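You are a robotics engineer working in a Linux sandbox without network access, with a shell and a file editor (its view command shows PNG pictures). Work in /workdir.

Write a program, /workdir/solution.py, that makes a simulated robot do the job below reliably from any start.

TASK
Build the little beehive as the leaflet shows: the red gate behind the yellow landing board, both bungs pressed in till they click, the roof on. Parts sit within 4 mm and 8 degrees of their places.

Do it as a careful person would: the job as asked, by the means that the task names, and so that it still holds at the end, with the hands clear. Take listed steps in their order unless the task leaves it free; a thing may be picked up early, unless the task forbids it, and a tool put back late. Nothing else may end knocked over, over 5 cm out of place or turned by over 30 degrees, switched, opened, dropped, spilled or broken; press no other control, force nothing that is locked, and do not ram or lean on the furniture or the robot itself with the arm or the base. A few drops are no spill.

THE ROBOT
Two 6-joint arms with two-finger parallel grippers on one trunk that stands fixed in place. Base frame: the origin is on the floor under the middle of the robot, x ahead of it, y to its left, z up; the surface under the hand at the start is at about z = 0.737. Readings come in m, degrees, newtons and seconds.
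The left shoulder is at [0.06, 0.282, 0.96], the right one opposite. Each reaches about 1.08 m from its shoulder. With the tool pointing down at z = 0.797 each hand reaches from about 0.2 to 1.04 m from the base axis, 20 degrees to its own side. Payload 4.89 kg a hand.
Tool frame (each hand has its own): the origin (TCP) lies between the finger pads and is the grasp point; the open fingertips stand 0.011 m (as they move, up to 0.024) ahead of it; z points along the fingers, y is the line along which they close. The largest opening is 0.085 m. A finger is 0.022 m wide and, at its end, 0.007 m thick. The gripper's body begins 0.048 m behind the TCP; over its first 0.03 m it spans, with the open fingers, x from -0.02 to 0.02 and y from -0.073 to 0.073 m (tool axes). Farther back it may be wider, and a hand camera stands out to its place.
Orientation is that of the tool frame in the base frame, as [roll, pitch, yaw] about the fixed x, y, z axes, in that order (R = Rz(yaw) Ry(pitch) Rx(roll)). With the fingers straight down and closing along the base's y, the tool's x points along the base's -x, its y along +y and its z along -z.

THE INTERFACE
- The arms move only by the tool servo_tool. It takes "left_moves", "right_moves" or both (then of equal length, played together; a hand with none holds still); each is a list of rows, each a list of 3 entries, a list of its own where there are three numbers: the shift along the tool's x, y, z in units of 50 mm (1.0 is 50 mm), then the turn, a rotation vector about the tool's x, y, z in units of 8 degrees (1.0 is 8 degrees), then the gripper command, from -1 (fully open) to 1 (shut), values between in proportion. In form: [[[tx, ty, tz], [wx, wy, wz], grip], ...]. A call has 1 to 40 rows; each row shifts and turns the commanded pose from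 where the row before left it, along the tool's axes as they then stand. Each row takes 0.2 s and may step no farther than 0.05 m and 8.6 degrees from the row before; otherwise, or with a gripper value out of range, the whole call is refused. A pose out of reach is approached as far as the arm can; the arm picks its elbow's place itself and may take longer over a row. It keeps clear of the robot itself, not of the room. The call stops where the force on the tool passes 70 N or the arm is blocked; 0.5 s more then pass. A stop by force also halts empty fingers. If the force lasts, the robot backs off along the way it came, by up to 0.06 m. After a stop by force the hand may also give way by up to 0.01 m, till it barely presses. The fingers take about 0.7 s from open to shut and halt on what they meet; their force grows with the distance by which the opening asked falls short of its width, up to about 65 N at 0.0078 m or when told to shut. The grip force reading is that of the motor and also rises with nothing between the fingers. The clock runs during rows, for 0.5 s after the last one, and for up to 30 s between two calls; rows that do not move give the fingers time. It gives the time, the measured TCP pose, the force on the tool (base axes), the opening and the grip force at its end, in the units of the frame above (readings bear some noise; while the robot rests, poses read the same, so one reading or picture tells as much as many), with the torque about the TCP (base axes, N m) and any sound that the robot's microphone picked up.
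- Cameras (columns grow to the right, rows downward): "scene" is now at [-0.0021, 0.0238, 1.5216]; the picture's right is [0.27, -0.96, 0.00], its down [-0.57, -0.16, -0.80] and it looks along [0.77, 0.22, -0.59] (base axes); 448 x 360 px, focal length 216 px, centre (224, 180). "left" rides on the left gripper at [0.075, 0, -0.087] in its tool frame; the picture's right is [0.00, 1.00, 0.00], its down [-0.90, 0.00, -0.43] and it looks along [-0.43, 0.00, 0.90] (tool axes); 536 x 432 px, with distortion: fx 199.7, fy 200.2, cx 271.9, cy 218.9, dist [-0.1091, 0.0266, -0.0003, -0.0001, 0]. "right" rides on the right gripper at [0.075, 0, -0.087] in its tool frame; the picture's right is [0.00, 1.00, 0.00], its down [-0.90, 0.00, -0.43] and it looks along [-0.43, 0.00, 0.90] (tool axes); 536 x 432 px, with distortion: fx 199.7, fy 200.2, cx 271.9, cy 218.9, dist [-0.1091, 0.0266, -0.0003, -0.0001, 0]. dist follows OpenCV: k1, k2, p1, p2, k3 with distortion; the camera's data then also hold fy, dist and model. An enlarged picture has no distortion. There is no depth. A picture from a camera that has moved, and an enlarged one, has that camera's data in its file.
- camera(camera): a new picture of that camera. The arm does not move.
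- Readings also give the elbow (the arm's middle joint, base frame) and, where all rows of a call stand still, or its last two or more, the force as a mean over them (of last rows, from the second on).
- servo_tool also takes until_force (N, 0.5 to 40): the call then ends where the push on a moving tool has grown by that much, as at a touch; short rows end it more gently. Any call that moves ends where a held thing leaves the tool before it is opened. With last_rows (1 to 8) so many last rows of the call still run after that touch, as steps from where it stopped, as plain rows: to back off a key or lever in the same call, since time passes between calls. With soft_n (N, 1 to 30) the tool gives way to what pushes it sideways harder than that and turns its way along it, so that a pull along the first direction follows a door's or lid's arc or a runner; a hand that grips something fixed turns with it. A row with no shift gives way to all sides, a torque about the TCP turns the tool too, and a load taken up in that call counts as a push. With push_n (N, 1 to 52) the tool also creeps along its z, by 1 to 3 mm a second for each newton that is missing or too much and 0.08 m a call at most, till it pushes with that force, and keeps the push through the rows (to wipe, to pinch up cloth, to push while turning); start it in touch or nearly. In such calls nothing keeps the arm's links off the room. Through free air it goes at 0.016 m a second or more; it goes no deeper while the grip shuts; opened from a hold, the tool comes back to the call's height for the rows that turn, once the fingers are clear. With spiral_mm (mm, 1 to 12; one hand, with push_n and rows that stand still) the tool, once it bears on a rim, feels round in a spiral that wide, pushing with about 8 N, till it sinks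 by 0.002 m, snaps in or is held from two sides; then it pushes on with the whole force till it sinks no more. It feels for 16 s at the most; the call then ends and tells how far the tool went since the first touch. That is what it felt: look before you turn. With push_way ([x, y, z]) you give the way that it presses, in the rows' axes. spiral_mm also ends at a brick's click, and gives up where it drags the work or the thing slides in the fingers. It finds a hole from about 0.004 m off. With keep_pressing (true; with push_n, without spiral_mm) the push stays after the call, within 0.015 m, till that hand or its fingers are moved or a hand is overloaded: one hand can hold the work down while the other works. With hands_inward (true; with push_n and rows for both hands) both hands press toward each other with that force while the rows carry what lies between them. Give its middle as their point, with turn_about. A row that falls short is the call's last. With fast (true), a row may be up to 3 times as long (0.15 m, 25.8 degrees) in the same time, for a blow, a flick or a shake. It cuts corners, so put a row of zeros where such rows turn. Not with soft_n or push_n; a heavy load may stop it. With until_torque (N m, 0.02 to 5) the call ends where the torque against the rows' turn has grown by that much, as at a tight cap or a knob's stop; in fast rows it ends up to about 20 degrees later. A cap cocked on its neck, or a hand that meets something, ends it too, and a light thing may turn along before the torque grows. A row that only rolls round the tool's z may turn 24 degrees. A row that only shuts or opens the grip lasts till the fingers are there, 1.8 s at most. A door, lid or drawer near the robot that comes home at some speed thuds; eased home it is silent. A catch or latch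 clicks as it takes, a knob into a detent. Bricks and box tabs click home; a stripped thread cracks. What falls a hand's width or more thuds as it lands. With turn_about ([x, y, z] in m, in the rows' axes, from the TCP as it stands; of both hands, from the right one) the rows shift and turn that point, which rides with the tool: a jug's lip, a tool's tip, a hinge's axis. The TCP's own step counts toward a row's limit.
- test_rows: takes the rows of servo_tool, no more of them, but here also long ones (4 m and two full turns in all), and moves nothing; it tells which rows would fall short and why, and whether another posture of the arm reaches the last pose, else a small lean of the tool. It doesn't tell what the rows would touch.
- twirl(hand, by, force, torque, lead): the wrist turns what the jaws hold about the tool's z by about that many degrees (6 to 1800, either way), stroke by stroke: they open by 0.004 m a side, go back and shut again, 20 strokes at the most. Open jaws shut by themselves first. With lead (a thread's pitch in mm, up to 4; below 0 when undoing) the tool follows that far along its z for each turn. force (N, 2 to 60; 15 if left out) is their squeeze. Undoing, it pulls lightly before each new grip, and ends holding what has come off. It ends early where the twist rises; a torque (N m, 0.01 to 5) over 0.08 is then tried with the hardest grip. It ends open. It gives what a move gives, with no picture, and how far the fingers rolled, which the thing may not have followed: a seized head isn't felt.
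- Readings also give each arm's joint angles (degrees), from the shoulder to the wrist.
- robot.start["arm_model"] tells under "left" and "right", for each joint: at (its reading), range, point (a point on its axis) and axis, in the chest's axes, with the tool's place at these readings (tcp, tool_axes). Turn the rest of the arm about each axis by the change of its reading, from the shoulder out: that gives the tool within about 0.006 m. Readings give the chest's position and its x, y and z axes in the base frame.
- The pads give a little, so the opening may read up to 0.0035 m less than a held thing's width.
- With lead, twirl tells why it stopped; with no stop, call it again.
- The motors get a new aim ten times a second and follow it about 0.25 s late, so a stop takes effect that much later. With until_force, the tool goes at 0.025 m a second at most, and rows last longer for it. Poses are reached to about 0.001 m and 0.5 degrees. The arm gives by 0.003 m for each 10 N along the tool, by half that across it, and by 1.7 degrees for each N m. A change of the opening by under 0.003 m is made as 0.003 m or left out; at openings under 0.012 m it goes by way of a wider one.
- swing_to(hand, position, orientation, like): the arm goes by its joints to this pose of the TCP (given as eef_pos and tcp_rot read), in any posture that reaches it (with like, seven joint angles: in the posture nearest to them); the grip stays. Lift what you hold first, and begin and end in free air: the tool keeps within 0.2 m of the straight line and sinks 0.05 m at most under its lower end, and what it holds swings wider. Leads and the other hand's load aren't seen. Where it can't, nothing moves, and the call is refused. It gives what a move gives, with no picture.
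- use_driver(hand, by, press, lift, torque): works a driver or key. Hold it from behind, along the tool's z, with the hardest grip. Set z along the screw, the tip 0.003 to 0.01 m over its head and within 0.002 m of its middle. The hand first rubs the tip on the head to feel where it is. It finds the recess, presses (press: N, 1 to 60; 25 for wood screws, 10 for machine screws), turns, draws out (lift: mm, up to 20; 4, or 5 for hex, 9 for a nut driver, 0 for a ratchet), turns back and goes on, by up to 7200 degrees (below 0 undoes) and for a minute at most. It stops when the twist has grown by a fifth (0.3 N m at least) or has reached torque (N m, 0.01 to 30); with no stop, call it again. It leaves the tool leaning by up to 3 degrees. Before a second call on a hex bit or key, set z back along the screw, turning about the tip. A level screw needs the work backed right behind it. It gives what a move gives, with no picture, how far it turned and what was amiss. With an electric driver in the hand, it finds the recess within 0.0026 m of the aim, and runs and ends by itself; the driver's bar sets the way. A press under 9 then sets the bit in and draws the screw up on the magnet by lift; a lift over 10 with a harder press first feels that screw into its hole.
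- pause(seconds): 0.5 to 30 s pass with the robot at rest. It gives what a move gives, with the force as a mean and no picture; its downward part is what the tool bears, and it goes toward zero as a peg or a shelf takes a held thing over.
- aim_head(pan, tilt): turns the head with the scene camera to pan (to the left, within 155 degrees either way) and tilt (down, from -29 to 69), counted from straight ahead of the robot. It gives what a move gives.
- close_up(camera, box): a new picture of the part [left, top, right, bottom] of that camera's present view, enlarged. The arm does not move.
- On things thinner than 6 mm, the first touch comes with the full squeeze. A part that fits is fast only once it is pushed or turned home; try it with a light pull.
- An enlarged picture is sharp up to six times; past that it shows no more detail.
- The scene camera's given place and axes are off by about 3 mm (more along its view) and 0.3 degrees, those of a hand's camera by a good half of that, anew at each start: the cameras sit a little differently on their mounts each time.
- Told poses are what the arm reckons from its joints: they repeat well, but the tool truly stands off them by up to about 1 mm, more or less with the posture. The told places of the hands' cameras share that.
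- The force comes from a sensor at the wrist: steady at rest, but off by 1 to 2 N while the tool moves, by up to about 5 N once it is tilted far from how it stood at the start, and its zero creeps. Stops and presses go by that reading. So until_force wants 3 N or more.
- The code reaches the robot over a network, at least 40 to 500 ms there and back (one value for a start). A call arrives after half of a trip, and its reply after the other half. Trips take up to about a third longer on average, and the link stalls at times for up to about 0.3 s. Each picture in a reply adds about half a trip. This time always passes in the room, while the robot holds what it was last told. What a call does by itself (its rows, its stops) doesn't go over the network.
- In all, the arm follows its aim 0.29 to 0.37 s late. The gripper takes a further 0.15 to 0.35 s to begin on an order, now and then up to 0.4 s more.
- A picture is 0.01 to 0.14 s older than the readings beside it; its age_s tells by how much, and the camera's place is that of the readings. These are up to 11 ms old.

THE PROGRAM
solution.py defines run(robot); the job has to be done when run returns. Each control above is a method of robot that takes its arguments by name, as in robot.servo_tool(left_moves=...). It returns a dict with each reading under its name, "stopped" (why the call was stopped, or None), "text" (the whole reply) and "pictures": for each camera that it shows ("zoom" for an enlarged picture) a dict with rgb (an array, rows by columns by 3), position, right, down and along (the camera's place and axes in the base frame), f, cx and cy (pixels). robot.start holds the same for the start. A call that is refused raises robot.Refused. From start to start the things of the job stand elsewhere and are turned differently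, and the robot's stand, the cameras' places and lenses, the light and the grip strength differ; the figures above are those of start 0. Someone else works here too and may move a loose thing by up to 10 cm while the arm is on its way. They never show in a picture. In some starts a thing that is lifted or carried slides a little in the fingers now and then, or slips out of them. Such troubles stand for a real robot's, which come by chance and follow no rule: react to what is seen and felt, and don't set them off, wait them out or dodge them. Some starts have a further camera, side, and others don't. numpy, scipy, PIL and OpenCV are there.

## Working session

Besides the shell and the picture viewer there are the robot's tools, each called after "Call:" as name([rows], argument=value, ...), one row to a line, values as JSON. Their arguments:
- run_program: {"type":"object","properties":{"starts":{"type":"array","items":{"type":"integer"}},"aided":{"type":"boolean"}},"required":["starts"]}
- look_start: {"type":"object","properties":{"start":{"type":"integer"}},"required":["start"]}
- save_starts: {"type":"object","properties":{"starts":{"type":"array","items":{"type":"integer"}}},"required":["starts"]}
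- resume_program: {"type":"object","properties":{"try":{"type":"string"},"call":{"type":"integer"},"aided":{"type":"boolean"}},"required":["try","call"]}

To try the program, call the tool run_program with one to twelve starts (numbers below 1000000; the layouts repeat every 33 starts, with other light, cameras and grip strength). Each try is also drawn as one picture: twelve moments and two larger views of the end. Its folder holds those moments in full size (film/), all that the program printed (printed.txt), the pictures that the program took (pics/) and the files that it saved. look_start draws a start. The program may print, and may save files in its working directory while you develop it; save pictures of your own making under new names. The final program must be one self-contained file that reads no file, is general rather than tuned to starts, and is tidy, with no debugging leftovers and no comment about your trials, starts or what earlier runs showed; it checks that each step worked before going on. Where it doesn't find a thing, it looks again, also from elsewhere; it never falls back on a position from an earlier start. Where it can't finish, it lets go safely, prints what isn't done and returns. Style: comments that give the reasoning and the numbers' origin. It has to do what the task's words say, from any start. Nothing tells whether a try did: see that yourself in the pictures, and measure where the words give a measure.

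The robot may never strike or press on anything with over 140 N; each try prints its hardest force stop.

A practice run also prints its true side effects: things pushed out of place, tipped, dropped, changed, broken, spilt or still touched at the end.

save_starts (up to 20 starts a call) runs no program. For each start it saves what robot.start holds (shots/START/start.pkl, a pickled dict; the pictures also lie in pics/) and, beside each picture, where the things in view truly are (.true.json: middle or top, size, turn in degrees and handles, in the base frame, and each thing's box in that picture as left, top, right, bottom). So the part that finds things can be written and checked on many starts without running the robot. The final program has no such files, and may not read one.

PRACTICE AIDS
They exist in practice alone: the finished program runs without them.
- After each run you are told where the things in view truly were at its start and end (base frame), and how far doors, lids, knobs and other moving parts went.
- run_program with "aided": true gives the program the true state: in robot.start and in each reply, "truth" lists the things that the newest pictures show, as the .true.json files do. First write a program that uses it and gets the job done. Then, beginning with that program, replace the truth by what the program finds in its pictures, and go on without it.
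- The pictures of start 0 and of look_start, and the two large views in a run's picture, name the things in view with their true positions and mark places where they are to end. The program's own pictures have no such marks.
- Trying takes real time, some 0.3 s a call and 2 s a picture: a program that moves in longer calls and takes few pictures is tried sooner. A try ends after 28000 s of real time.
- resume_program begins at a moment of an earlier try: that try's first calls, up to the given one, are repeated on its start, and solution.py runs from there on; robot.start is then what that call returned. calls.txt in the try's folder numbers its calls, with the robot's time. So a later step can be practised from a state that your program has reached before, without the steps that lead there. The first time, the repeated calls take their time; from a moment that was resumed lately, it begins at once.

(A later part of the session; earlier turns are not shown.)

```bash
cd /workdir && cat src/70_room*
```

```text
# ----------------------------------------------------------------------------
# What is known of the things on the table
# ----------------------------------------------------------------------------

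STANDING = spread(3, 0.3, 0.03, 1.5)  # doubt about a thing that stands on the table
LOOSE = spread(2, 2, 1.5, 1.5)  # about a part in a rack, in the hive or in the fingers
PLAY = spread(0.7, 0.2, 0.3, 0.3)  # about a wall in its grooves, or the crown board on its pins
SEEN = 0.5  # a thing counts as seen where this share of its outline is borne out
FOUND = 0.4  # and as found where that share, times the share of its faces with the right colour, is this large


class Part(Thing):
    def __init__(self, name, kind, pose, carrier=None):
        super().__init__(name, kind.shape, pose)
        self.kind, self.carrier = kind, carrier
        self.store, self.stored = carrier, pose  # the rack that it comes in, and its pose there
        self.home, self.anchors = None, []  # its pose in the hive, and the parts there that guide it
        self.fallen = False  # whether it was last found lying anyhow

    def seat(self):
        """Where it belongs: upright, under the mouth of its guides as they stand now."""
        mouth = shift(z=self.shape.low[2] + self.kind.travel)
        mean = np.mean([anchor.pose @ inverse(anchor.home) @ self.home @ mouth for anchor in self.anchors], axis=0)
        return shift(*mean[:3, 3]) @ turn("z", heading(mean)) @ inverse(mouth)

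    def misfit(self):
        """How its top, which shows best, is off its seat: (metres sideways, metres up, degrees)."""
        seat, top = self.seat(), (*self.shape.middle[:2], self.shape.high[2])
        off = apply(self.pose, top) - apply(seat, top)
        if self.name == "bung":  # it is round
            angle = np.degrees(np.arccos(min(self.pose[2, 2], 1)))
        else:
            angle = min(apart(seat @ turn("z", a), self.pose)[1] for a in self.kind.turns)
        return np.hypot(*off[:2]), off[2], angle

    def surroundings(self):
        """Points around the mouth of its guides."""
        low, high = self.shape.low - 25 * MM, self.shape.high + 25 * MM
        return apply(self.seat(), [(x, y, self.shape.low[2] + self.kind.travel)
                                   for x in (low[0], high[0]) for y in (low[1], high[1])])


class Room:
    def __init__(self, body):
        self.body, self.rng = body, np.random.default_rng(0)
        kinds = kinds_of_parts()
        self.wall_rack, self.frame_rack, self.stand, self.leaflet = fixtures = [
            Thing(name, shape, place()) for name, shape in (
                ("wall rack", wall_rack_shape()), ("frame rack", frame_rack_shape()),
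                ("gate's stand", stand_shape()), ("leaflet", leaflet_shape()))]
        self.floor = Part("hive floor", kinds["hive floor"], place())
        self.floor.home = place()
        kit = [("end wall", place(i * 68, 45, 8, 90), self.wall_rack) for i in SIGNS]
        kit += [("plain long wall", place(0, 0, 8), self.wall_rack), ("numbered long wall", place(0, -45, 8), self.wall_rack),
                ("gate", place(z=8), self.stand)]
        kit += [(name, place(x, 0, 126), self.frame_rack)
                for name, x in zip(["frame"] * 5 + ["excluder", "feeder"], RACK_NOTCHES)]
        kit += [(name, place(), None) for name in ("crown board", "bung", "bung", "roof")]
        self.parts = [Part(name, kinds[name], pose, carrier) for name, pose, carrier in kit]
        self.everything = [self.floor, *fixtures, *self.parts]
        self.unseen, self.last_seen = set(self.everything), {}
        self.trunk = Thing("trunk", Shape([box((-300, 150), both(200), (0, 1700), "dark")],
                                          [block((-300, 150), both(200), (0, 1700))], with_edges=False), place())
        self.table = self.gate_spot = None

    def named(self, name):
        return [part for part in self.parts if part.name == name]

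    def assign(self, name, home, guides):
        """The next part of this name, told where it belongs."""
        part = next(part for part in self.named(name) if part.home is None)
        part.home, part.anchors = home, [thing for thing in self.everything if thing.name in guides]
        return part

    def lose(self, thing):
        thing.carrier, self.last_seen[thing] = None, thing.middle
        self.unseen |= set(self.group(thing))

    def known(self, without=()):
        return [thing for thing in self.everything if thing not in self.unseen and thing not in without]

    def group(self, base, without=()):
        """A thing with all that stands in it."""
        return [base] + [part for part in self.parts if part.carrier is base and part not in without]

    def level(self, base):
        """Stand a thing square on the table, so that small errors in height and tilt do not add up."""
        put(self.group(base), shift(*base.pose[:2, 3], self.table.height) @ turn("z", heading(base.pose)))

    def obstacles(self, without=()):
        return self.known(without) + [self.table.thing, self.trunk]

    def overview(self):
        """The head's view of all that the arms can reach, and a little more."""
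        corners = [(x, y, z) for x in (0.4, 1.2) for y in (-0.5, 0.8) for z in (0.74, 0.8)]
        return self.body.head.look(np.array(corners), tiles=2)

    def bases(self):
        """The things that stand by themselves; the large first, since what they explain is left out after them."""
        things = [self.wall_rack, self.frame_rack, *self.named("roof"), self.floor, *self.named("crown board"),
                  self.leaflet, *self.named("gate"), self.stand, *self.parts]
        return [thing for thing in dict.fromkeys(things) if thing.carrier is None]

    def take_stock(self, view):
        """Check the things on the table against a view, and search for those that are not where they were."""
        for base in self.bases():
            if base not in self.unseen and not self._still_there(self.group(base), [view]):
                self.lose(base)
        self.find_missing([view])

    def find_missing(self, views, near=None):
        gate = self.named("gate")[0]
        for base in self.bases():
            if base in self.unseen:
                found = self._find(self.group(base), views, near)
                if base is self.stand is gate.carrier and not (found and colour_share([gate], views, self.known()) > 0.6):
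                    self.lose(gate)  # it has been left beside its stand, or leaning on it
                    self.lose(self.stand)
                    self._find([gate], views, near)
                    self.gate_spot = self.last_seen[gate] = self.last_seen[self.stand] = gate.middle
                    self._find([self.stand], views, near)
        snap('stock', views, self.known())  #D

    def _still_there(self, things, views):
        before = things[0].pose
        doubt = LOOSE if things[0] in self.parts else STANDING
        refine([(things, doubt / 2)], views, self.known(), (1.5, 0.8), fixed_views=True)
        share, length = agreement(things, views, self.known())
        if share < 0.55: note('still', things[0].name, round(share, 2), round(length, 2))  #D
        put(things, before)
        return share > SEEN or length < 0.5 * things[0].shape.radius

    def _find(self, things, views, near):
        """Search for things that stand together. A single part may also be in its rack or the hive, or have fallen."""
        first, known = things[0], self.known()
        if first is self.stand and near is None:
            near = self.gate_spot  # bare, the stand looks like any piece of wood
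        fit, carrier, fallen = search(things, views, known, self.table, self.rng, near=near), None, False
        if first in self.parts:
            for base, pose in ((first.store, first.stored), (self.floor, first.home)):
                if base in known and pose is not None:
                    seated = best_of(things, [base.pose @ pose], views, known, LOOSE / 2, self.rng)
                    if seated.quality > FOUND and seated.weight > 0.8 * fit.weight:
                        fit, carrier = seated, base
            if fit.quality < 0.7 or len(views) > 1:
                lying = search(things, views, known, self.table, self.rng, fallen=True, near=near)
                if 0.8 * lying.weight > fit.weight:
                    fit, carrier, fallen = lying, None, True
            first.fallen = fallen
        put(things, fit.pose)
        sure = fit.quality > FOUND and (len(views) > 1 or not fallen)  # one view cannot tell which way a flat thing leans
        note('find', first.name, sure, round(fit.quality, 2), 'fallen' * fallen, carrier and carrier.name, first.middle * 1000, first.pose[2, :3])  #D
        if sure:
            first.carrier = carrier
            self.unseen -= set(things)
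        return sure

    def measure_height(self, base, view):
        """Fit a thing, found by the head at a guessed height, to a hand's view. Returns whether it was seen."""
        things, start, results = self.group(base), base.pose, []
        ray = base.middle - self.body.head.pose[:3, 3]
        for rise in np.linspace(-15, 15, 5) * MM:
            put(things, shift(*ray / ray[2] * rise) @ start)
            align(things, [view], self.known(), spread(5, 3, 0.02, 0.7), self.rng)
            refine([(things, spread(3, 3, 0.2, 1))], [view], self.known(), fixed_views=True)
            results.append((agreement(things, [view], self.known())[0], base.pose))
        share, pose = max(results, key=lambda result: result[0])
        note('height', base.name, [round(float(r[0]), 2) for r in results], pose[:3, 3] * 1000)  #D
        put(things, pose if share > SEEN else start)
        return share > SEEN

    def calibrate_head(self, bases, hand_views, head_views):
        """Find the table's height and the head camera's true pose from things that hands and head have both seen."""
        self.table.height = np.median([base.pose[2, 3] for base in bases])
        shifts = []
        for base, view in zip(bases, head_views):
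            self.level(base)
            align_view(view, self.group(base), self.known(), 6, self.rng)
            shifts.append(view.eye - view.told[:3, 3])
        for view in head_views:
            view.pose, view.doubt = shift(*np.median(shifts, axis=0)) @ view.told, head_views[0].doubt
        refine([(self.group(base), STANDING) for base in bases], hand_views + head_views, self.known(),
               (3.0, 2.5, 2.0, 1.5, 1.0, 0.7, 0.5, 0.4))
        note('head', np.array(shifts).ravel() * 1000, six(step_between(head_views[0].told, head_views[0].pose, head_views[0].eye)), self.table.height, [[round(float(agreement(self.group(b), [v], self.known())[0]), 2) for v in vs] for b, *vs in zip(bases, hand_views, head_views)])  #D
        self.body.head.adopt(head_views[0], spread(1, 1, 0.03, 0.03))

    def study(self, arms, part, base, points):
        """Fit a part, and the rack or hive at which it is, to new close-ups from these arms and the head.

        The arms learn from this where they truly stand. Raises Setback if either is not seen.
        """
        for arm in arms:
            arm.rebias(np.zeros(6))
        views = [arm.camera.look(points) for arm in arms] + [self.body.head.look(points)]
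        known = self.known()
        if base:
            self.level(base)
        for t in known: t.before = t.pose  #D
        bodies = [(self.group(part), LOOSE)] + ([(self.group(base, [part]), STANDING)] if base else [])
        expected = part.pose
        self._lock_on(bodies, views, known)
        if part.carrier in arms and agreement([part], views, known)[0] < 0.72:
            share, fitted, part.pose = agreement([part], views, known)[0], part.pose, expected
            part.pose = search_in_hand(part, part.carrier.pose, views, self.known([part]), self.rng).pose
            if agreement([part], views, known)[0] < share + 0.12:  # only a clear gain shows that it has slid
                part.pose = fitted
        guides = [anchor for anchor in part.anchors if base and anchor.carrier is base]
        priors = [things[0].pose for things, _ in bodies] + [base.pose @ guide.home for guide in guides]
        if guides:
            bodies[1:] = [(self.group(base, [part, *guides]), STANDING)] + [([guide], PLAY) for guide in guides]
        refine(bodies, views, known, (0.8, 0.5, 0.35, 0.3), priors)
        studied(self, arms, part, base, views, [agreement(things, views, known)[0] for things, _ in bodies[:2]], refine(bodies, views, known, (0.3,), priors))  #D
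        for things, _ in bodies[1::-1]:
            if agreement(things, views, known)[0] < SEEN:
                if part.carrier in arms:
                    part.pose = expected
                raise Setback(f"the {things[0].name} is not where it was", None if things[0].carrier in arms else things[0])
        mistaken = part.fallen and self._try_twins(part, views)
        for arm, view in zip(arms, views):
            arm.locate(view)
        if mistaken:
            raise Setback(f"the {part.name} is the other way round")

    def _try_twins(self, part, views):
        """Turn a part over in the mind if that suits the views better. Returns whether it does."""
        pose, known = part.pose, self.known()
        others = twins(part.shape, pose)[:1 if 180 in part.kind.turns else 3]
        own, other = (best_of([part], poses, views, known, LOOSE / 3, self.rng) for poses in ([pose], others))
        part.pose = other.pose if other.weight > 1.05 * own.weight else pose
        return part.pose is not pose

    def _lock_on(self, bodies, views, known):
        """Bring bodies and views close enough together for a plain fit."""
        for things, doubt in bodies[::-1]:
            start, results = things[0].pose, []
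            for width in (0, 1, 3):
                put(things, start)
                wide = doubt * max(width, 1)
                if width:
                    align(things, views, known, wide, self.rng)
                poses = [view.pose for view in views]
                refine([(things, wide)], views, known, (2.0, 1.4, 1.0, 0.6), fixed_views=things is not bodies[-1][0])
                results.append((agreement(things, views, known)[0] - 0.01 * width, things[0].pose, [v.pose for v in views]))
                for view, pose in zip(views, poses):
                    view.pose = pose
                if results[-1][0] > (0.9, 0.75, 0, 0)[width]:
                    break
            note('lock', things[0].name, [round(float(r[0]), 2) for r in results])  #D
            _, pose, poses = max(results, key=lambda result: result[0])
            put(things, pose)
            for view, pose in zip(views, poses):
                view.pose = pose
```

```bash
cd /workdir && cat src/80_planner*
```

```text
# ----------------------------------------------------------------------------
# Planning: ways through the air, grasps, and hand-overs
# ----------------------------------------------------------------------------

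STAND_OFF = 50 * MM  # a grasp is looked at and approached from this far back
LET_GO = 3 * MM  # between the frames the fingers have room to open only this much
PASSING = 3.0  # the cost of a hand-over; a grasp that leans by 45 degrees costs 1
DROP_COST = 0.15 / MM  # the cost of letting a part slide the last of the way by itself

Grip = collections.namedtuple("Grip", "arm grasp width")  # grasp: the tool's pose in the part's frame


class Planner:
    def __init__(self, body, room):
        self.body, self.room, self.rng = body, room, room.rng
        self.setbacks = 0  # at the present step: the more there were, the more freely other grasps are tried

    # --- ways ---

    def gaps(self, arm, poses):
        """For each tool pose, the room that the arm and its load have."""
        other = self.body.other(arm)
        blocks = blocks_of(self.room.obstacles([arm.held]) + [other.hand()] + other.limbs())
        gaps = arm.linkage.gaps(poses, max(arm.opening, arm.asked), blocks)
        return np.minimum(gaps, shape_gaps(arm.held.shape, poses @ arm.hold, blocks)) if arm.held else gaps

    def way(self, arm, target):
        """Tool poses, one for each row, on a free way to the target; None if none is found."""
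        linkage = arm.linkage
        first, last = linkage.stances(np.array([arm.pose, target]))
        longest = max(linkage.LONGEST, np.hypot(*first[1:3]), np.hypot(*last[1:3]))

        def raised(stance, by):
            stance = stance + [0, 0, by, 0, 0, 0]
            stance[1] = min(stance[1], np.sqrt(max(longest ** 2 - stance[2] ** 2, 0.04)))
            return stance

        lifts = sorted(itertools.product((0, 0.04, 0.1, 0.2), repeat=2), key=sum)
        options = [[raised(first, a), raised(last, b)] for a, b in lifts]
        for _ in range(40):
            via = (first + last) / 2 + self.rng.normal([0, -0.08, 0.1, 0, 0, 0], [0.3, 0.1, 0.1, 0.3, 0.3, 0.5])
            if linkage.allows(via):
                options.append([raised(first, self.rng.uniform(0, 0.1)), via, raised(last, self.rng.uniform(0, 0.1))])
        best, best_room = None, 6 * MM
        for vias in options:
            stances, runs, angles = self._sample(linkage, [first, *vias, last])
            gaps = self.gaps(arm, linkage.poses(stances))
            # Near its ends a way may be as tight as they are, if it leads away from there.
            gone = np.r_[0, np.cumsum(runs + np.radians(angles) * 0.1)]
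            excused = gaps >= np.minimum(gaps[0] + 0.25 * gone, gaps[-1] + 0.25 * (gone[-1] - gone)) - 3 * MM
            room = np.where(excused, FAR, gaps).min()
            if room > best_room:
                # The arm rounds corners by a third of a row's length, so rows are short where room is.
                strides = np.clip(np.minimum(gaps[1:], gaps[:-1]), 10 * MM, 42 * MM)
                rows = np.r_[0, np.cumsum(np.maximum(runs, angles / 7.5 * 42 * MM) / strides + 1e-9)]
                times = np.linspace(0, rows[-1], int(np.ceil(rows[-1])) + 1)[1:]
                best = linkage.poses(np.stack([np.interp(times, rows, column) for column in stances.T], 1))
                best_room = room
            if best_room > 25 * MM:
                break
        return best

    @staticmethod
    def _sample(linkage, corners):
        """Stances about 15 mm or 5 degrees apart along the corners, with the metres and degrees between them."""
        stances = [corners[0]]
        for a, b in zip(corners, corners[1:]):
            count = int(np.ceil(np.linalg.norm((b - a) / [0.02, 0.015, 0.015, 0.06, 0.06, 0.09])))
            stances += list(np.linspace(a, b, count + 1)[1:])
        stances = np.array(stances + [corners[-1]])
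        poses = linkage.poses(stances)
        steps = inverse(poses[:-1]) @ poses[1:]
        return stances, np.linalg.norm(steps[:, :3, 3], axis=1), np.degrees(Rotation.from_matrix(steps[:, :3, :3]).magnitude())

    def viewpoints(self, arm, point, distance, slopes=(60, 45, 75, 30), rolls=(0,)):
        """Free tool poses from which the hand's camera sees a point past its fingers, the best first."""
        toward = point - arm.linkage.base
        ahead = np.degrees(np.arctan2(toward[1], toward[0]))
        poses = np.array([shift(*point) @ turn("z", ahead + aside) @ turn("y", 90 + slope) @ turn("z", roll)
                          @ shift(*-arm.camera.mount[:3, 3] - UP * distance * farther) for farther, roll, slope, aside
                          in itertools.product((1, 1.3, 1.7), rolls, slopes, (0, -30, 30, -60, 60))])
        poses = poses[arm.linkage.reaches(poses, 10 * MM)]
        return poses[self.gaps(arm, poses) > 40 * MM] if len(poses) else poses

    def lookouts(self, arms, part):
        """(arm, tool pose) from which a hand sees a fair share of a part in the hive; those that need no move first."""
        options = [(arm, arm.pose) for arm in arms if np.linalg.norm(arm.pose[:3, 3] - part.middle) < 0.2]
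        options += [(arm, pose) for arm in arms
                    for pose in self.viewpoints(arm, part.middle, 0.22, (60, 45, 75, 90), (0, 130, -130))[:60]]
        points = apply(part.pose, self.rng.permutation(part.shape.points)[:80])
        walls = [(thing.shape, inverse(thing.pose)) for thing in self.room.group(self.room.floor, [part])]
        shares = []
        for arm, pose in options:
            eye = (pose @ arm.camera.mount)[:3, 3]
            shares.append(1 - np.any([shape.hides(apply(back, eye), apply(back, points)) for shape, back in walls], 0).mean())
        note('lookouts', np.array(shares[:1]), round(max(shares, default=0), 2))  #D
        return [option for option, share in zip(options, shares) if share > 0.4 * max(shares)]

    def side_views(self, arm, point, lowest):
        """Viewpoints that face the other hand's load and leave that hand its way down to the lowest pose."""
        holder, poses = self.body.other(arm), self.viewpoints(arm, point, 0.28, slopes=(30, 45))
        way = [thing for pose in line(holder.pose, lowest, 40 * MM) for thing in [holder.hand(pose), *holder.limbs(pose)]]
        poses = poses[arm.linkage.gaps(poses, arm.opening, blocks_of(way)) > 40 * MM] if len(poses) else poses
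        return sorted(poses, key=lambda pose: -round(abs(pose[:3, 2] @ holder.pose[:3, 1]), 2))

    # --- grasps ---

    def openings(self, part, grasps, widths, things):
        """For each grasp: the opening that leaves the fingers most room on their way in, and that room."""
        poses = part.pose @ grasps
        around, with_part = blocks_of(things), blocks_of([part, *things])
        openings, rooms = np.zeros(len(poses)), np.zeros(len(poses))
        for width in np.unique(widths):
            rows = np.flatnonzero(widths == width)
            rows = rows[shape_gaps(hand_shape(round(width / MM)), poses[rows], around, MM) > 0.5 * MM]
            for extra in (24, 14, 8, 5, 3):
                rows = rows[rooms[rows] < (extra / 2 - 0.3) * MM]
                opening = min(width + extra * MM, WIDEST)
                gaps = np.min([shape_gaps(hand_shape(round(opening / MM)), poses[rows] @ shift(z=-back), with_part, 7 * MM)
                               for back in (0, STAND_OFF / 3, STAND_OFF)], axis=0)
                better = gaps > rooms[rows] + 0.3 * MM
                openings[rows[better]], rooms[rows[better]] = opening, gaps[better]
        return openings, rooms

    def lift_for(self, part):
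        """The straight move that takes a part clear of what it stands in or lies among."""
        if not part.fallen:
            around = [t.corners[:, 2].max() for t in self.room.group(part.carrier, [part])] if part.carrier else [0]
            return shift(z=max(max(around) - part.corners[:, 2].min(), 10 * MM) + 15 * MM)
        blocks, options = blocks_of(self.room.obstacles([part])), []
        for slant, bearing in [(0, 0), *itertools.product((15, 30, 50), range(0, 360, 30))]:
            way = (turn("z", bearing) @ turn("y", slant))[:3, 2]
            moves = np.array([shift(*way * length * MM) for length in range(5, 200, 5)])
            gaps = shape_gaps(part.shape, moves @ part.pose, blocks, 20 * MM)
            clear = min(np.flatnonzero(gaps < 15 * MM).max(initial=3) + 1, len(moves) - 1)
            scraping = np.maximum(-gaps, 0).sum() / MM
            options.append((scraping + 0.3 * clear + 0.2 * slant + self.rng.uniform(0, 2 * self.setbacks), moves[clear]))
        return min(options, key=lambda option: option[0])[1]

    def pickups(self, part, grasps, widths):
        """For each arm, the cost of each grasp for taking the part where it is."""
        things, poses = self.room.obstacles([part]), part.pose @ grasps
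        stops = np.array([poses, poses @ shift(z=-STAND_OFF), self.lift_for(part) @ poses])
        costs = {arm: self._reach_costs(arm, stops, blocks_of(things)) for arm in self.body.arms}
        rows = np.isfinite(list(costs.values())).any(0)
        rooms = np.zeros(len(poses))
        rooms[rows] = self.openings(part, grasps[rows], widths[rows], things)[1]
        return {arm: np.where(rooms > MM, cost + 1.5 * ramp(rooms, 5 * MM, MM), np.inf) for arm, cost in costs.items()}

    def handiest(self, part):
        """The grips that can take a part where it is, the best first."""
        kind = part.kind
        options = [(cost, Grip(arm, grasp, width)) for arm, costs in self.pickups(part, kind.grasps, kind.widths).items()
                   for cost, grasp, width in zip(costs + kind.costs, kind.grasps, kind.widths) if np.isfinite(cost)]
        return [grip for _, grip in sorted(options, key=lambda option: option[0])]

    @staticmethod
    def _reach_costs(arm, stops, blocks, spare=4 * MM):
        """For each column of tool poses: infinite if the arm cannot take them all, and more near its limits."""
        linkage = arm.linkage
        stances = linkage.stances(stops)
        costs = np.where(linkage.allows(stances, spare).all(0), 0.6 * ~linkage.allows(stances, 15 * MM).all(0), np.inf)
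        rows = np.flatnonzero(np.isfinite(costs))
        costs[rows[linkage.link_gaps(stops[0, rows], blocks) < 5 * MM]] = np.inf
        return costs

    @staticmethod
    def drops(kind, poses, widths, blocks):
        """For each tool pose at a seat: how far above it the fingers have room to let go (infinite if that is too far)."""
        drops = np.full(len(poses), np.inf)
        for width in np.unique(widths):
            rows, hand = np.flatnonzero(widths == width), hand_shape(round((width + LET_GO) / MM))
            for drop in np.arange(kind.slide, 0, -1.5 * MM):
                rows = rows[shape_gaps(hand, shift(z=drop) @ poses[rows], blocks, MM) > 0.3 * MM]
                drops[rows] = drop
        return drops

    def landings(self, part, grasps, widths, arms, spare=4 * MM):
        """For each arm and grasp: (the cost of putting the part in so, the part's turn, its drop)."""
        kind, blocks = part.kind, blocks_of(self.room.obstacles([part]))
        costs, drops = [], []
        sideways = np.abs(grasps[:, 2, 1]) < 0.2  # a finger under the part would lift it out again
        for angle in kind.turns:
            poses = part.seat() @ turn("z", angle) @ grasps
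            stops = np.array([poses, part.seat() @ kind.hover @ turn("z", angle) @ grasps])
            reach = np.array([self._reach_costs(arm, stops, blocks, spare) for arm in arms])
            rows = np.isfinite(reach).any(0) & sideways
            drops.append(np.full(len(poses), np.inf))
            drops[-1][rows] = self.drops(kind, poses[rows], widths[rows], blocks)
            costs.append(reach + DROP_COST * drops[-1] + kind.blindness(grasps))
        best = np.argmin(costs, axis=0)
        return {arm: (np.min(costs, axis=0)[i], np.take(kind.turns, best[i]), np.array(drops)[best[i], np.arange(len(grasps))])
                for i, arm in enumerate(arms)}

    def landing(self, arm):
        """(turn, drop) with which the arm can put in what it holds as it holds it, or None."""
        cost, angle, drop = self.landings(arm.held, inverse(arm.hold)[None], np.array([arm.width]), [arm], -4 * MM)[arm]
        return (angle[0], drop[0]) if np.isfinite(cost[0]) else None

    def pressing(self, part, near):
        """The arm and tool pose with which shut fingertips stand most nearly upright on the middle of a part's top."""
        top = apply(part.pose, (*part.shape.middle[:2], part.shape.high[2]))
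        blocks = blocks_of(self.room.obstacles([part]))
        for lean, arm in itertools.product(range(0, 61, 5), (near, self.body.other(near))):
            # Leaning pads touch with a corner, 8 mm from their middle.
            poses = np.array([shift(*top) @ turn("z", yaw) @ turn("y", 180 - side * lean)
                              @ shift(-side * np.sign(lean) * 8 * MM, 0, -tip_reach(0))
                              for yaw in range(0, 360, 15) for side in SIGNS])
            poses = poses[arm.linkage.reaches(poses, 6 * MM) & arm.linkage.reaches(shift(z=HOVER) @ poses)]
            poses = poses[arm.linkage.gaps(poses, 0, blocks) > -MM] if len(poses) else poses
            if len(poses):
                return arm, min(poses, key=lambda pose: apart(arm.pose, pose)[1])
        raise Setback(f"no arm can press on the {part.name}")

    def resting_places(self, arm, reserved):
        """Tool poses that set the held part upright in its rack, or on the table close by, clear of reserved things."""
        part, room = arm.held, self.room
        spots = room.table.scatter(3000, self.rng) - UP * part.shape.low[2]
        spots = sorted(spots[room.table.margins(spots) > part.shape.radius + 30 * MM], key=lambda p: np.linalg.norm(p - part.middle))
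        poses = np.array([shift(*spot) @ turn("z", heading(part.pose)) for spot in spots])
        poses = poses[shape_gaps(part.shape, poses, blocks_of([*room.known([part]), *reserved])) > 35 * MM]
        if part.store in room.known():
            poses = np.concatenate([[part.store.pose @ part.stored @ turn("z", a) for a in part.kind.turns], poses])
        poses = poses @ inverse(arm.hold)
        poses = poses[arm.linkage.reaches(poses, 5 * MM)]
        return poses[arm.linkage.gaps(poses, arm.width, blocks_of(room.obstacles([part]))) > 0] if len(poses) else poses

    # --- the hive's place ---

    def _seatings(self):
        """All ways to put in every part: (tool poses in the hive's frame, low and high; each arm's costs; first rows)."""
        built, stops, costs = [Thing("floor", self.room.floor.shape, place())], [], []
        for name, home, _ in STEPS:
            part = self.room.named(name)[0]
            kind = part.kind
            own = kind.costs + self.drops(kind, home @ kind.grasps, kind.widths, blocks_of(built)) * DROP_COST
            rows = np.isfinite(own)
            poses = np.concatenate([home @ turn("z", angle) @ kind.grasps[rows] for angle in kind.turns])
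            takes = [arm.linkage.reaches(part.pose @ kind.grasps[rows]) for arm in self.body.arms]
            stops.append([poses, kind.hover @ poses])
            costs.append(np.tile(own[rows] - own.min() + np.where(takes, 0, 1.0 if kind.passable else np.inf), len(kind.turns)))
            built.append(Thing(name, kind.shape, home))
        return np.concatenate(stops, 1), np.hstack(costs), np.cumsum([0] + [c.shape[1] for c in costs[:-1]])

    def hive_move(self):
        """How to slide the bare floor to where the arms can fill it, or None to leave it.

        Returns the grip, the floor's poses on the way, and the bungs that have to be cleared off that way.
        """
        room, floor = self.room, self.room.floor
        stops, costs, firsts = self._seatings()

        def strain(pose, spare):
            """How much more than its best grasp the worst step costs."""
            fits = [arm.linkage.reaches(pose @ stops, spare).all(0) for arm in self.body.arms]
            return np.minimum.reduceat(np.where(fits, costs, np.inf).min(0), firsts).max()

        best, least = None, strain(floor.pose, 6 * MM)
        moves = np.array(list(itertools.product(range(-150, 31, 10), range(-120, 121, 20), range(-54, 55, 9))))
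        far, angle = np.hypot(moves[:, 0], moves[:, 1]), np.abs(moves[:, 2])
        # It is moved only where that is needed, and by under 5 cm and 30 degrees where that will do.
        prices = 1.5 + far / 100 + angle / 90 + 1.5 * ((far > 45) | (angle > 27))
        bungs = [bung for bung in room.named("bung") if bung in room.known() and self.handiest(bung)]
        around = blocks_of(room.known([floor, *bungs]))
        least_gap = min(shape_gaps(floor.shape, floor.pose[None], around)[0] - 2 * MM, 8 * MM)
        grips = self.handiest(floor)
        for price, (x, y, yaw) in sorted(zip(prices, moves.tolist())):
            if price >= least:
                break
            way = line(floor.pose, place(x, y) @ floor.pose @ turn("z", yaw), 10 * MM, 4)
            gaps = shape_gaps(floor.shape, way, around)
            if gaps.min() > least_gap:
                cleared = [bung for bung in bungs if shape_gaps(floor.shape, way, blocks_of([bung])).min() < 12 * MM]
                total = price + 0.5 * len(cleared) + ramp(gaps[-1], 50 * MM, 10 * MM) + strain(way[-1], 14 * MM)
                grip = self._towing_grip(way, grips) if total < least else None
                if grip:
                    best, least = (grip, way, cleared), total
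                    note('hive move', x, y, yaw, round(total, 2), len(cleared), gaps[-1], grip.arm.side, describe(grip.grasp))  #D
        return best

    def _towing_grip(self, way, grips):
        blocks = blocks_of(self.room.obstacles([self.room.floor]))
        for grip in grips:
            poses = np.concatenate([way @ grip.grasp, [way[-1] @ grip.grasp @ shift(z=-STAND_OFF)]])
            linkage = grip.arm.linkage
            if linkage.reaches(poses, 10 * MM).all() and linkage.gaps(poses, grip.width + 24 * MM, blocks).min() > 8 * MM:
                return grip
        return None

    # --- hand-overs ---

    def route(self, part):
        """The cheapest series of up to three grips, on alternate arms, that takes the part to its seat."""
        kind, arms = part.kind, self.body.arms
        options = list(zip(kind.grasps, kind.widths, kind.costs))
        if part.carrier in arms:  # the present hold is one more grasp, and the only one to begin with
            options.append((inverse(part.carrier.hold), part.carrier.width, 0))
        elif part.fallen or self.setbacks > 2:
            options += makeshift_grasps(part, blocks_of(self.room.obstacles([part])), self.rng)
        grasps, widths, costs = map(np.array, zip(*options))
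        costs += self.rng.uniform(0, 0.5 * max(self.setbacks - 1, 0), len(costs))
        lands = {arm: found[0] for arm, found in self.landings(part, grasps, widths, arms).items()}
        if part.carrier in arms:
            takes = {arm: np.full(len(costs), np.inf) for arm in arms}
            takes[part.carrier][-1], lands[part.carrier][-1] = 0, np.inf
        else:
            takes = self.pickups(part, grasps, widths)
        least = [(lands[arm] + costs)[:len(kind.costs)].min() for arm in arms]
        queue = []  # (least total cost, unfinished, cost so far, ((arm, grasp), ...))

        def offer(cost, chain):
            side, index = chain[-1]
            onward = min(least[1 - side], PASSING + least[side] if len(chain) == 1 else np.inf)
            for unfinished, total in enumerate((cost + lands[arms[side]][index], cost + PASSING + onward)):
                if np.isfinite(total) and len(chain) + unfinished <= 3:
                    heapq.heappush(queue, (total, unfinished, cost, chain))

        for side, index in np.argwhere(np.isfinite([takes[arm] for arm in arms])):
            offer(takes[arms[side]][index] + costs[index], ((side, index),))
        done = set()
        for _ in range(3000):
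            if not queue:
                break
            _, unfinished, cost, chain = heapq.heappop(queue)
            grips = [Grip(arms[side], grasps[index], widths[index]) for side, index in chain]
            if (unfinished and chain[-1] in done) or (len(chain) > 1 and self.meeting(part, *grips[-2:]) is None):
                continue
            if not unfinished:
                note('route', part.name, round(cost, 2), [(g.arm.side, describe(g.grasp)) for g in grips])  #D
                return grips
            done.add(chain[-1])
            rooms = self._room_between_hands(grips[-1], kind)
            for index in np.flatnonzero(rooms > 7 * MM):
                offer(cost + PASSING + costs[index] + ramp(rooms[index], 15 * MM, 7 * MM), chain + ((1 - chain[-1][0], index),))
        return None

    @staticmethod
    def taking_opening(width):
        return min(width + 18 * MM, WIDEST)

    def _room_between_hands(self, grip, kind):
        """For each of the kind's grasps, the gap between that hand and the one that holds the part."""
        blocks = blocks_of([Thing("hand", hand_shape(round(opening / MM)), grip.grasp @ shift(z=-back))
                            for opening, back in ((grip.width, 0), (self.taking_opening(grip.width), 0),
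                                                  (self.taking_opening(grip.width), STAND_OFF))])
        rooms = np.full(len(kind.grasps), 15 * MM)
        for width in np.unique(kind.widths):
            wide = self.taking_opening(width)
            # Shut, the pads are guided by the part, so they need 4 mm less.
            for opening, back, bonus in ((wide, 0, 0), (wide, STAND_OFF, 0), (width, 0, 4 * MM)):
                rows = (kind.widths == width) & (rooms > 7 * MM)
                gaps = shape_gaps(hand_shape(round(opening / MM)), kind.grasps[rows] @ shift(z=-back), blocks, 15 * MM)
                rooms[rows] = np.minimum(rooms[rows], gaps + bonus)
        return rooms

    def meeting(self, part, giver, taker):
        """A pose of the part in which both arms can hold it, each from its own side; None if there is none."""
        left, right = (apply(grip.grasp, (0, 0, -Linkage.TOOL)) for grip in sorted((giver, taker), key=lambda g: -g.arm.outward))
        across = unit(left - right)
        upward = (left + right) / 2 - part.shape.middle + 0.01 * UP
        upward = unit(upward - across * (upward @ across))
        facing = pose_of(np.array([np.cross(across, upward), across, upward]), 0) @ shift(*-part.shape.middle)
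        poses = shift(z=self.room.table.height) @ MEETINGS @ facing
        for grip, back in itertools.product((giver, taker), (0, STAND_OFF)):
            poses = poses[grip.arm.linkage.reaches(poses @ grip.grasp @ shift(z=-back), 15 * MM)]
        things = self.room.obstacles([part])
        for pose in poses[:12]:
            tool = pose @ giver.grasp
            giving = [Thing("hand", hand_shape(round(giver.width / MM)), tool)] + giver.arm.limbs(tool)
            taking = np.array([pose @ taker.grasp, pose @ taker.grasp @ shift(z=-STAND_OFF)])
            if (taker.arm.linkage.link_gaps(taking, blocks_of(giving)).min() > 25 * MM
                    and taker.arm.linkage.gaps(taking, taker.width, blocks_of(things + giving[1:])).min() > 25 * MM
                    and giver.arm.linkage.gaps(tool[None], giver.width, blocks_of(things))[0] > 25 * MM
                    and shape_gaps(part.shape, pose[None], blocks_of(things))[0] > 25 * MM):
                return pose
        return None


# Places for hand-overs, above the table's near half: the plainest come first.
MEETINGS = np.array([shift(0.6, 0.05, 0.3) @ turn("z", yaw) @ turn("x", roll) @ turn("y", pitch)
                     for yaw, roll, pitch in sorted(itertools.product((0, -25, 25), (0, -25, 25), (0, -25, -50, -80, 25)),
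                                                    key=np.linalg.norm)])
```

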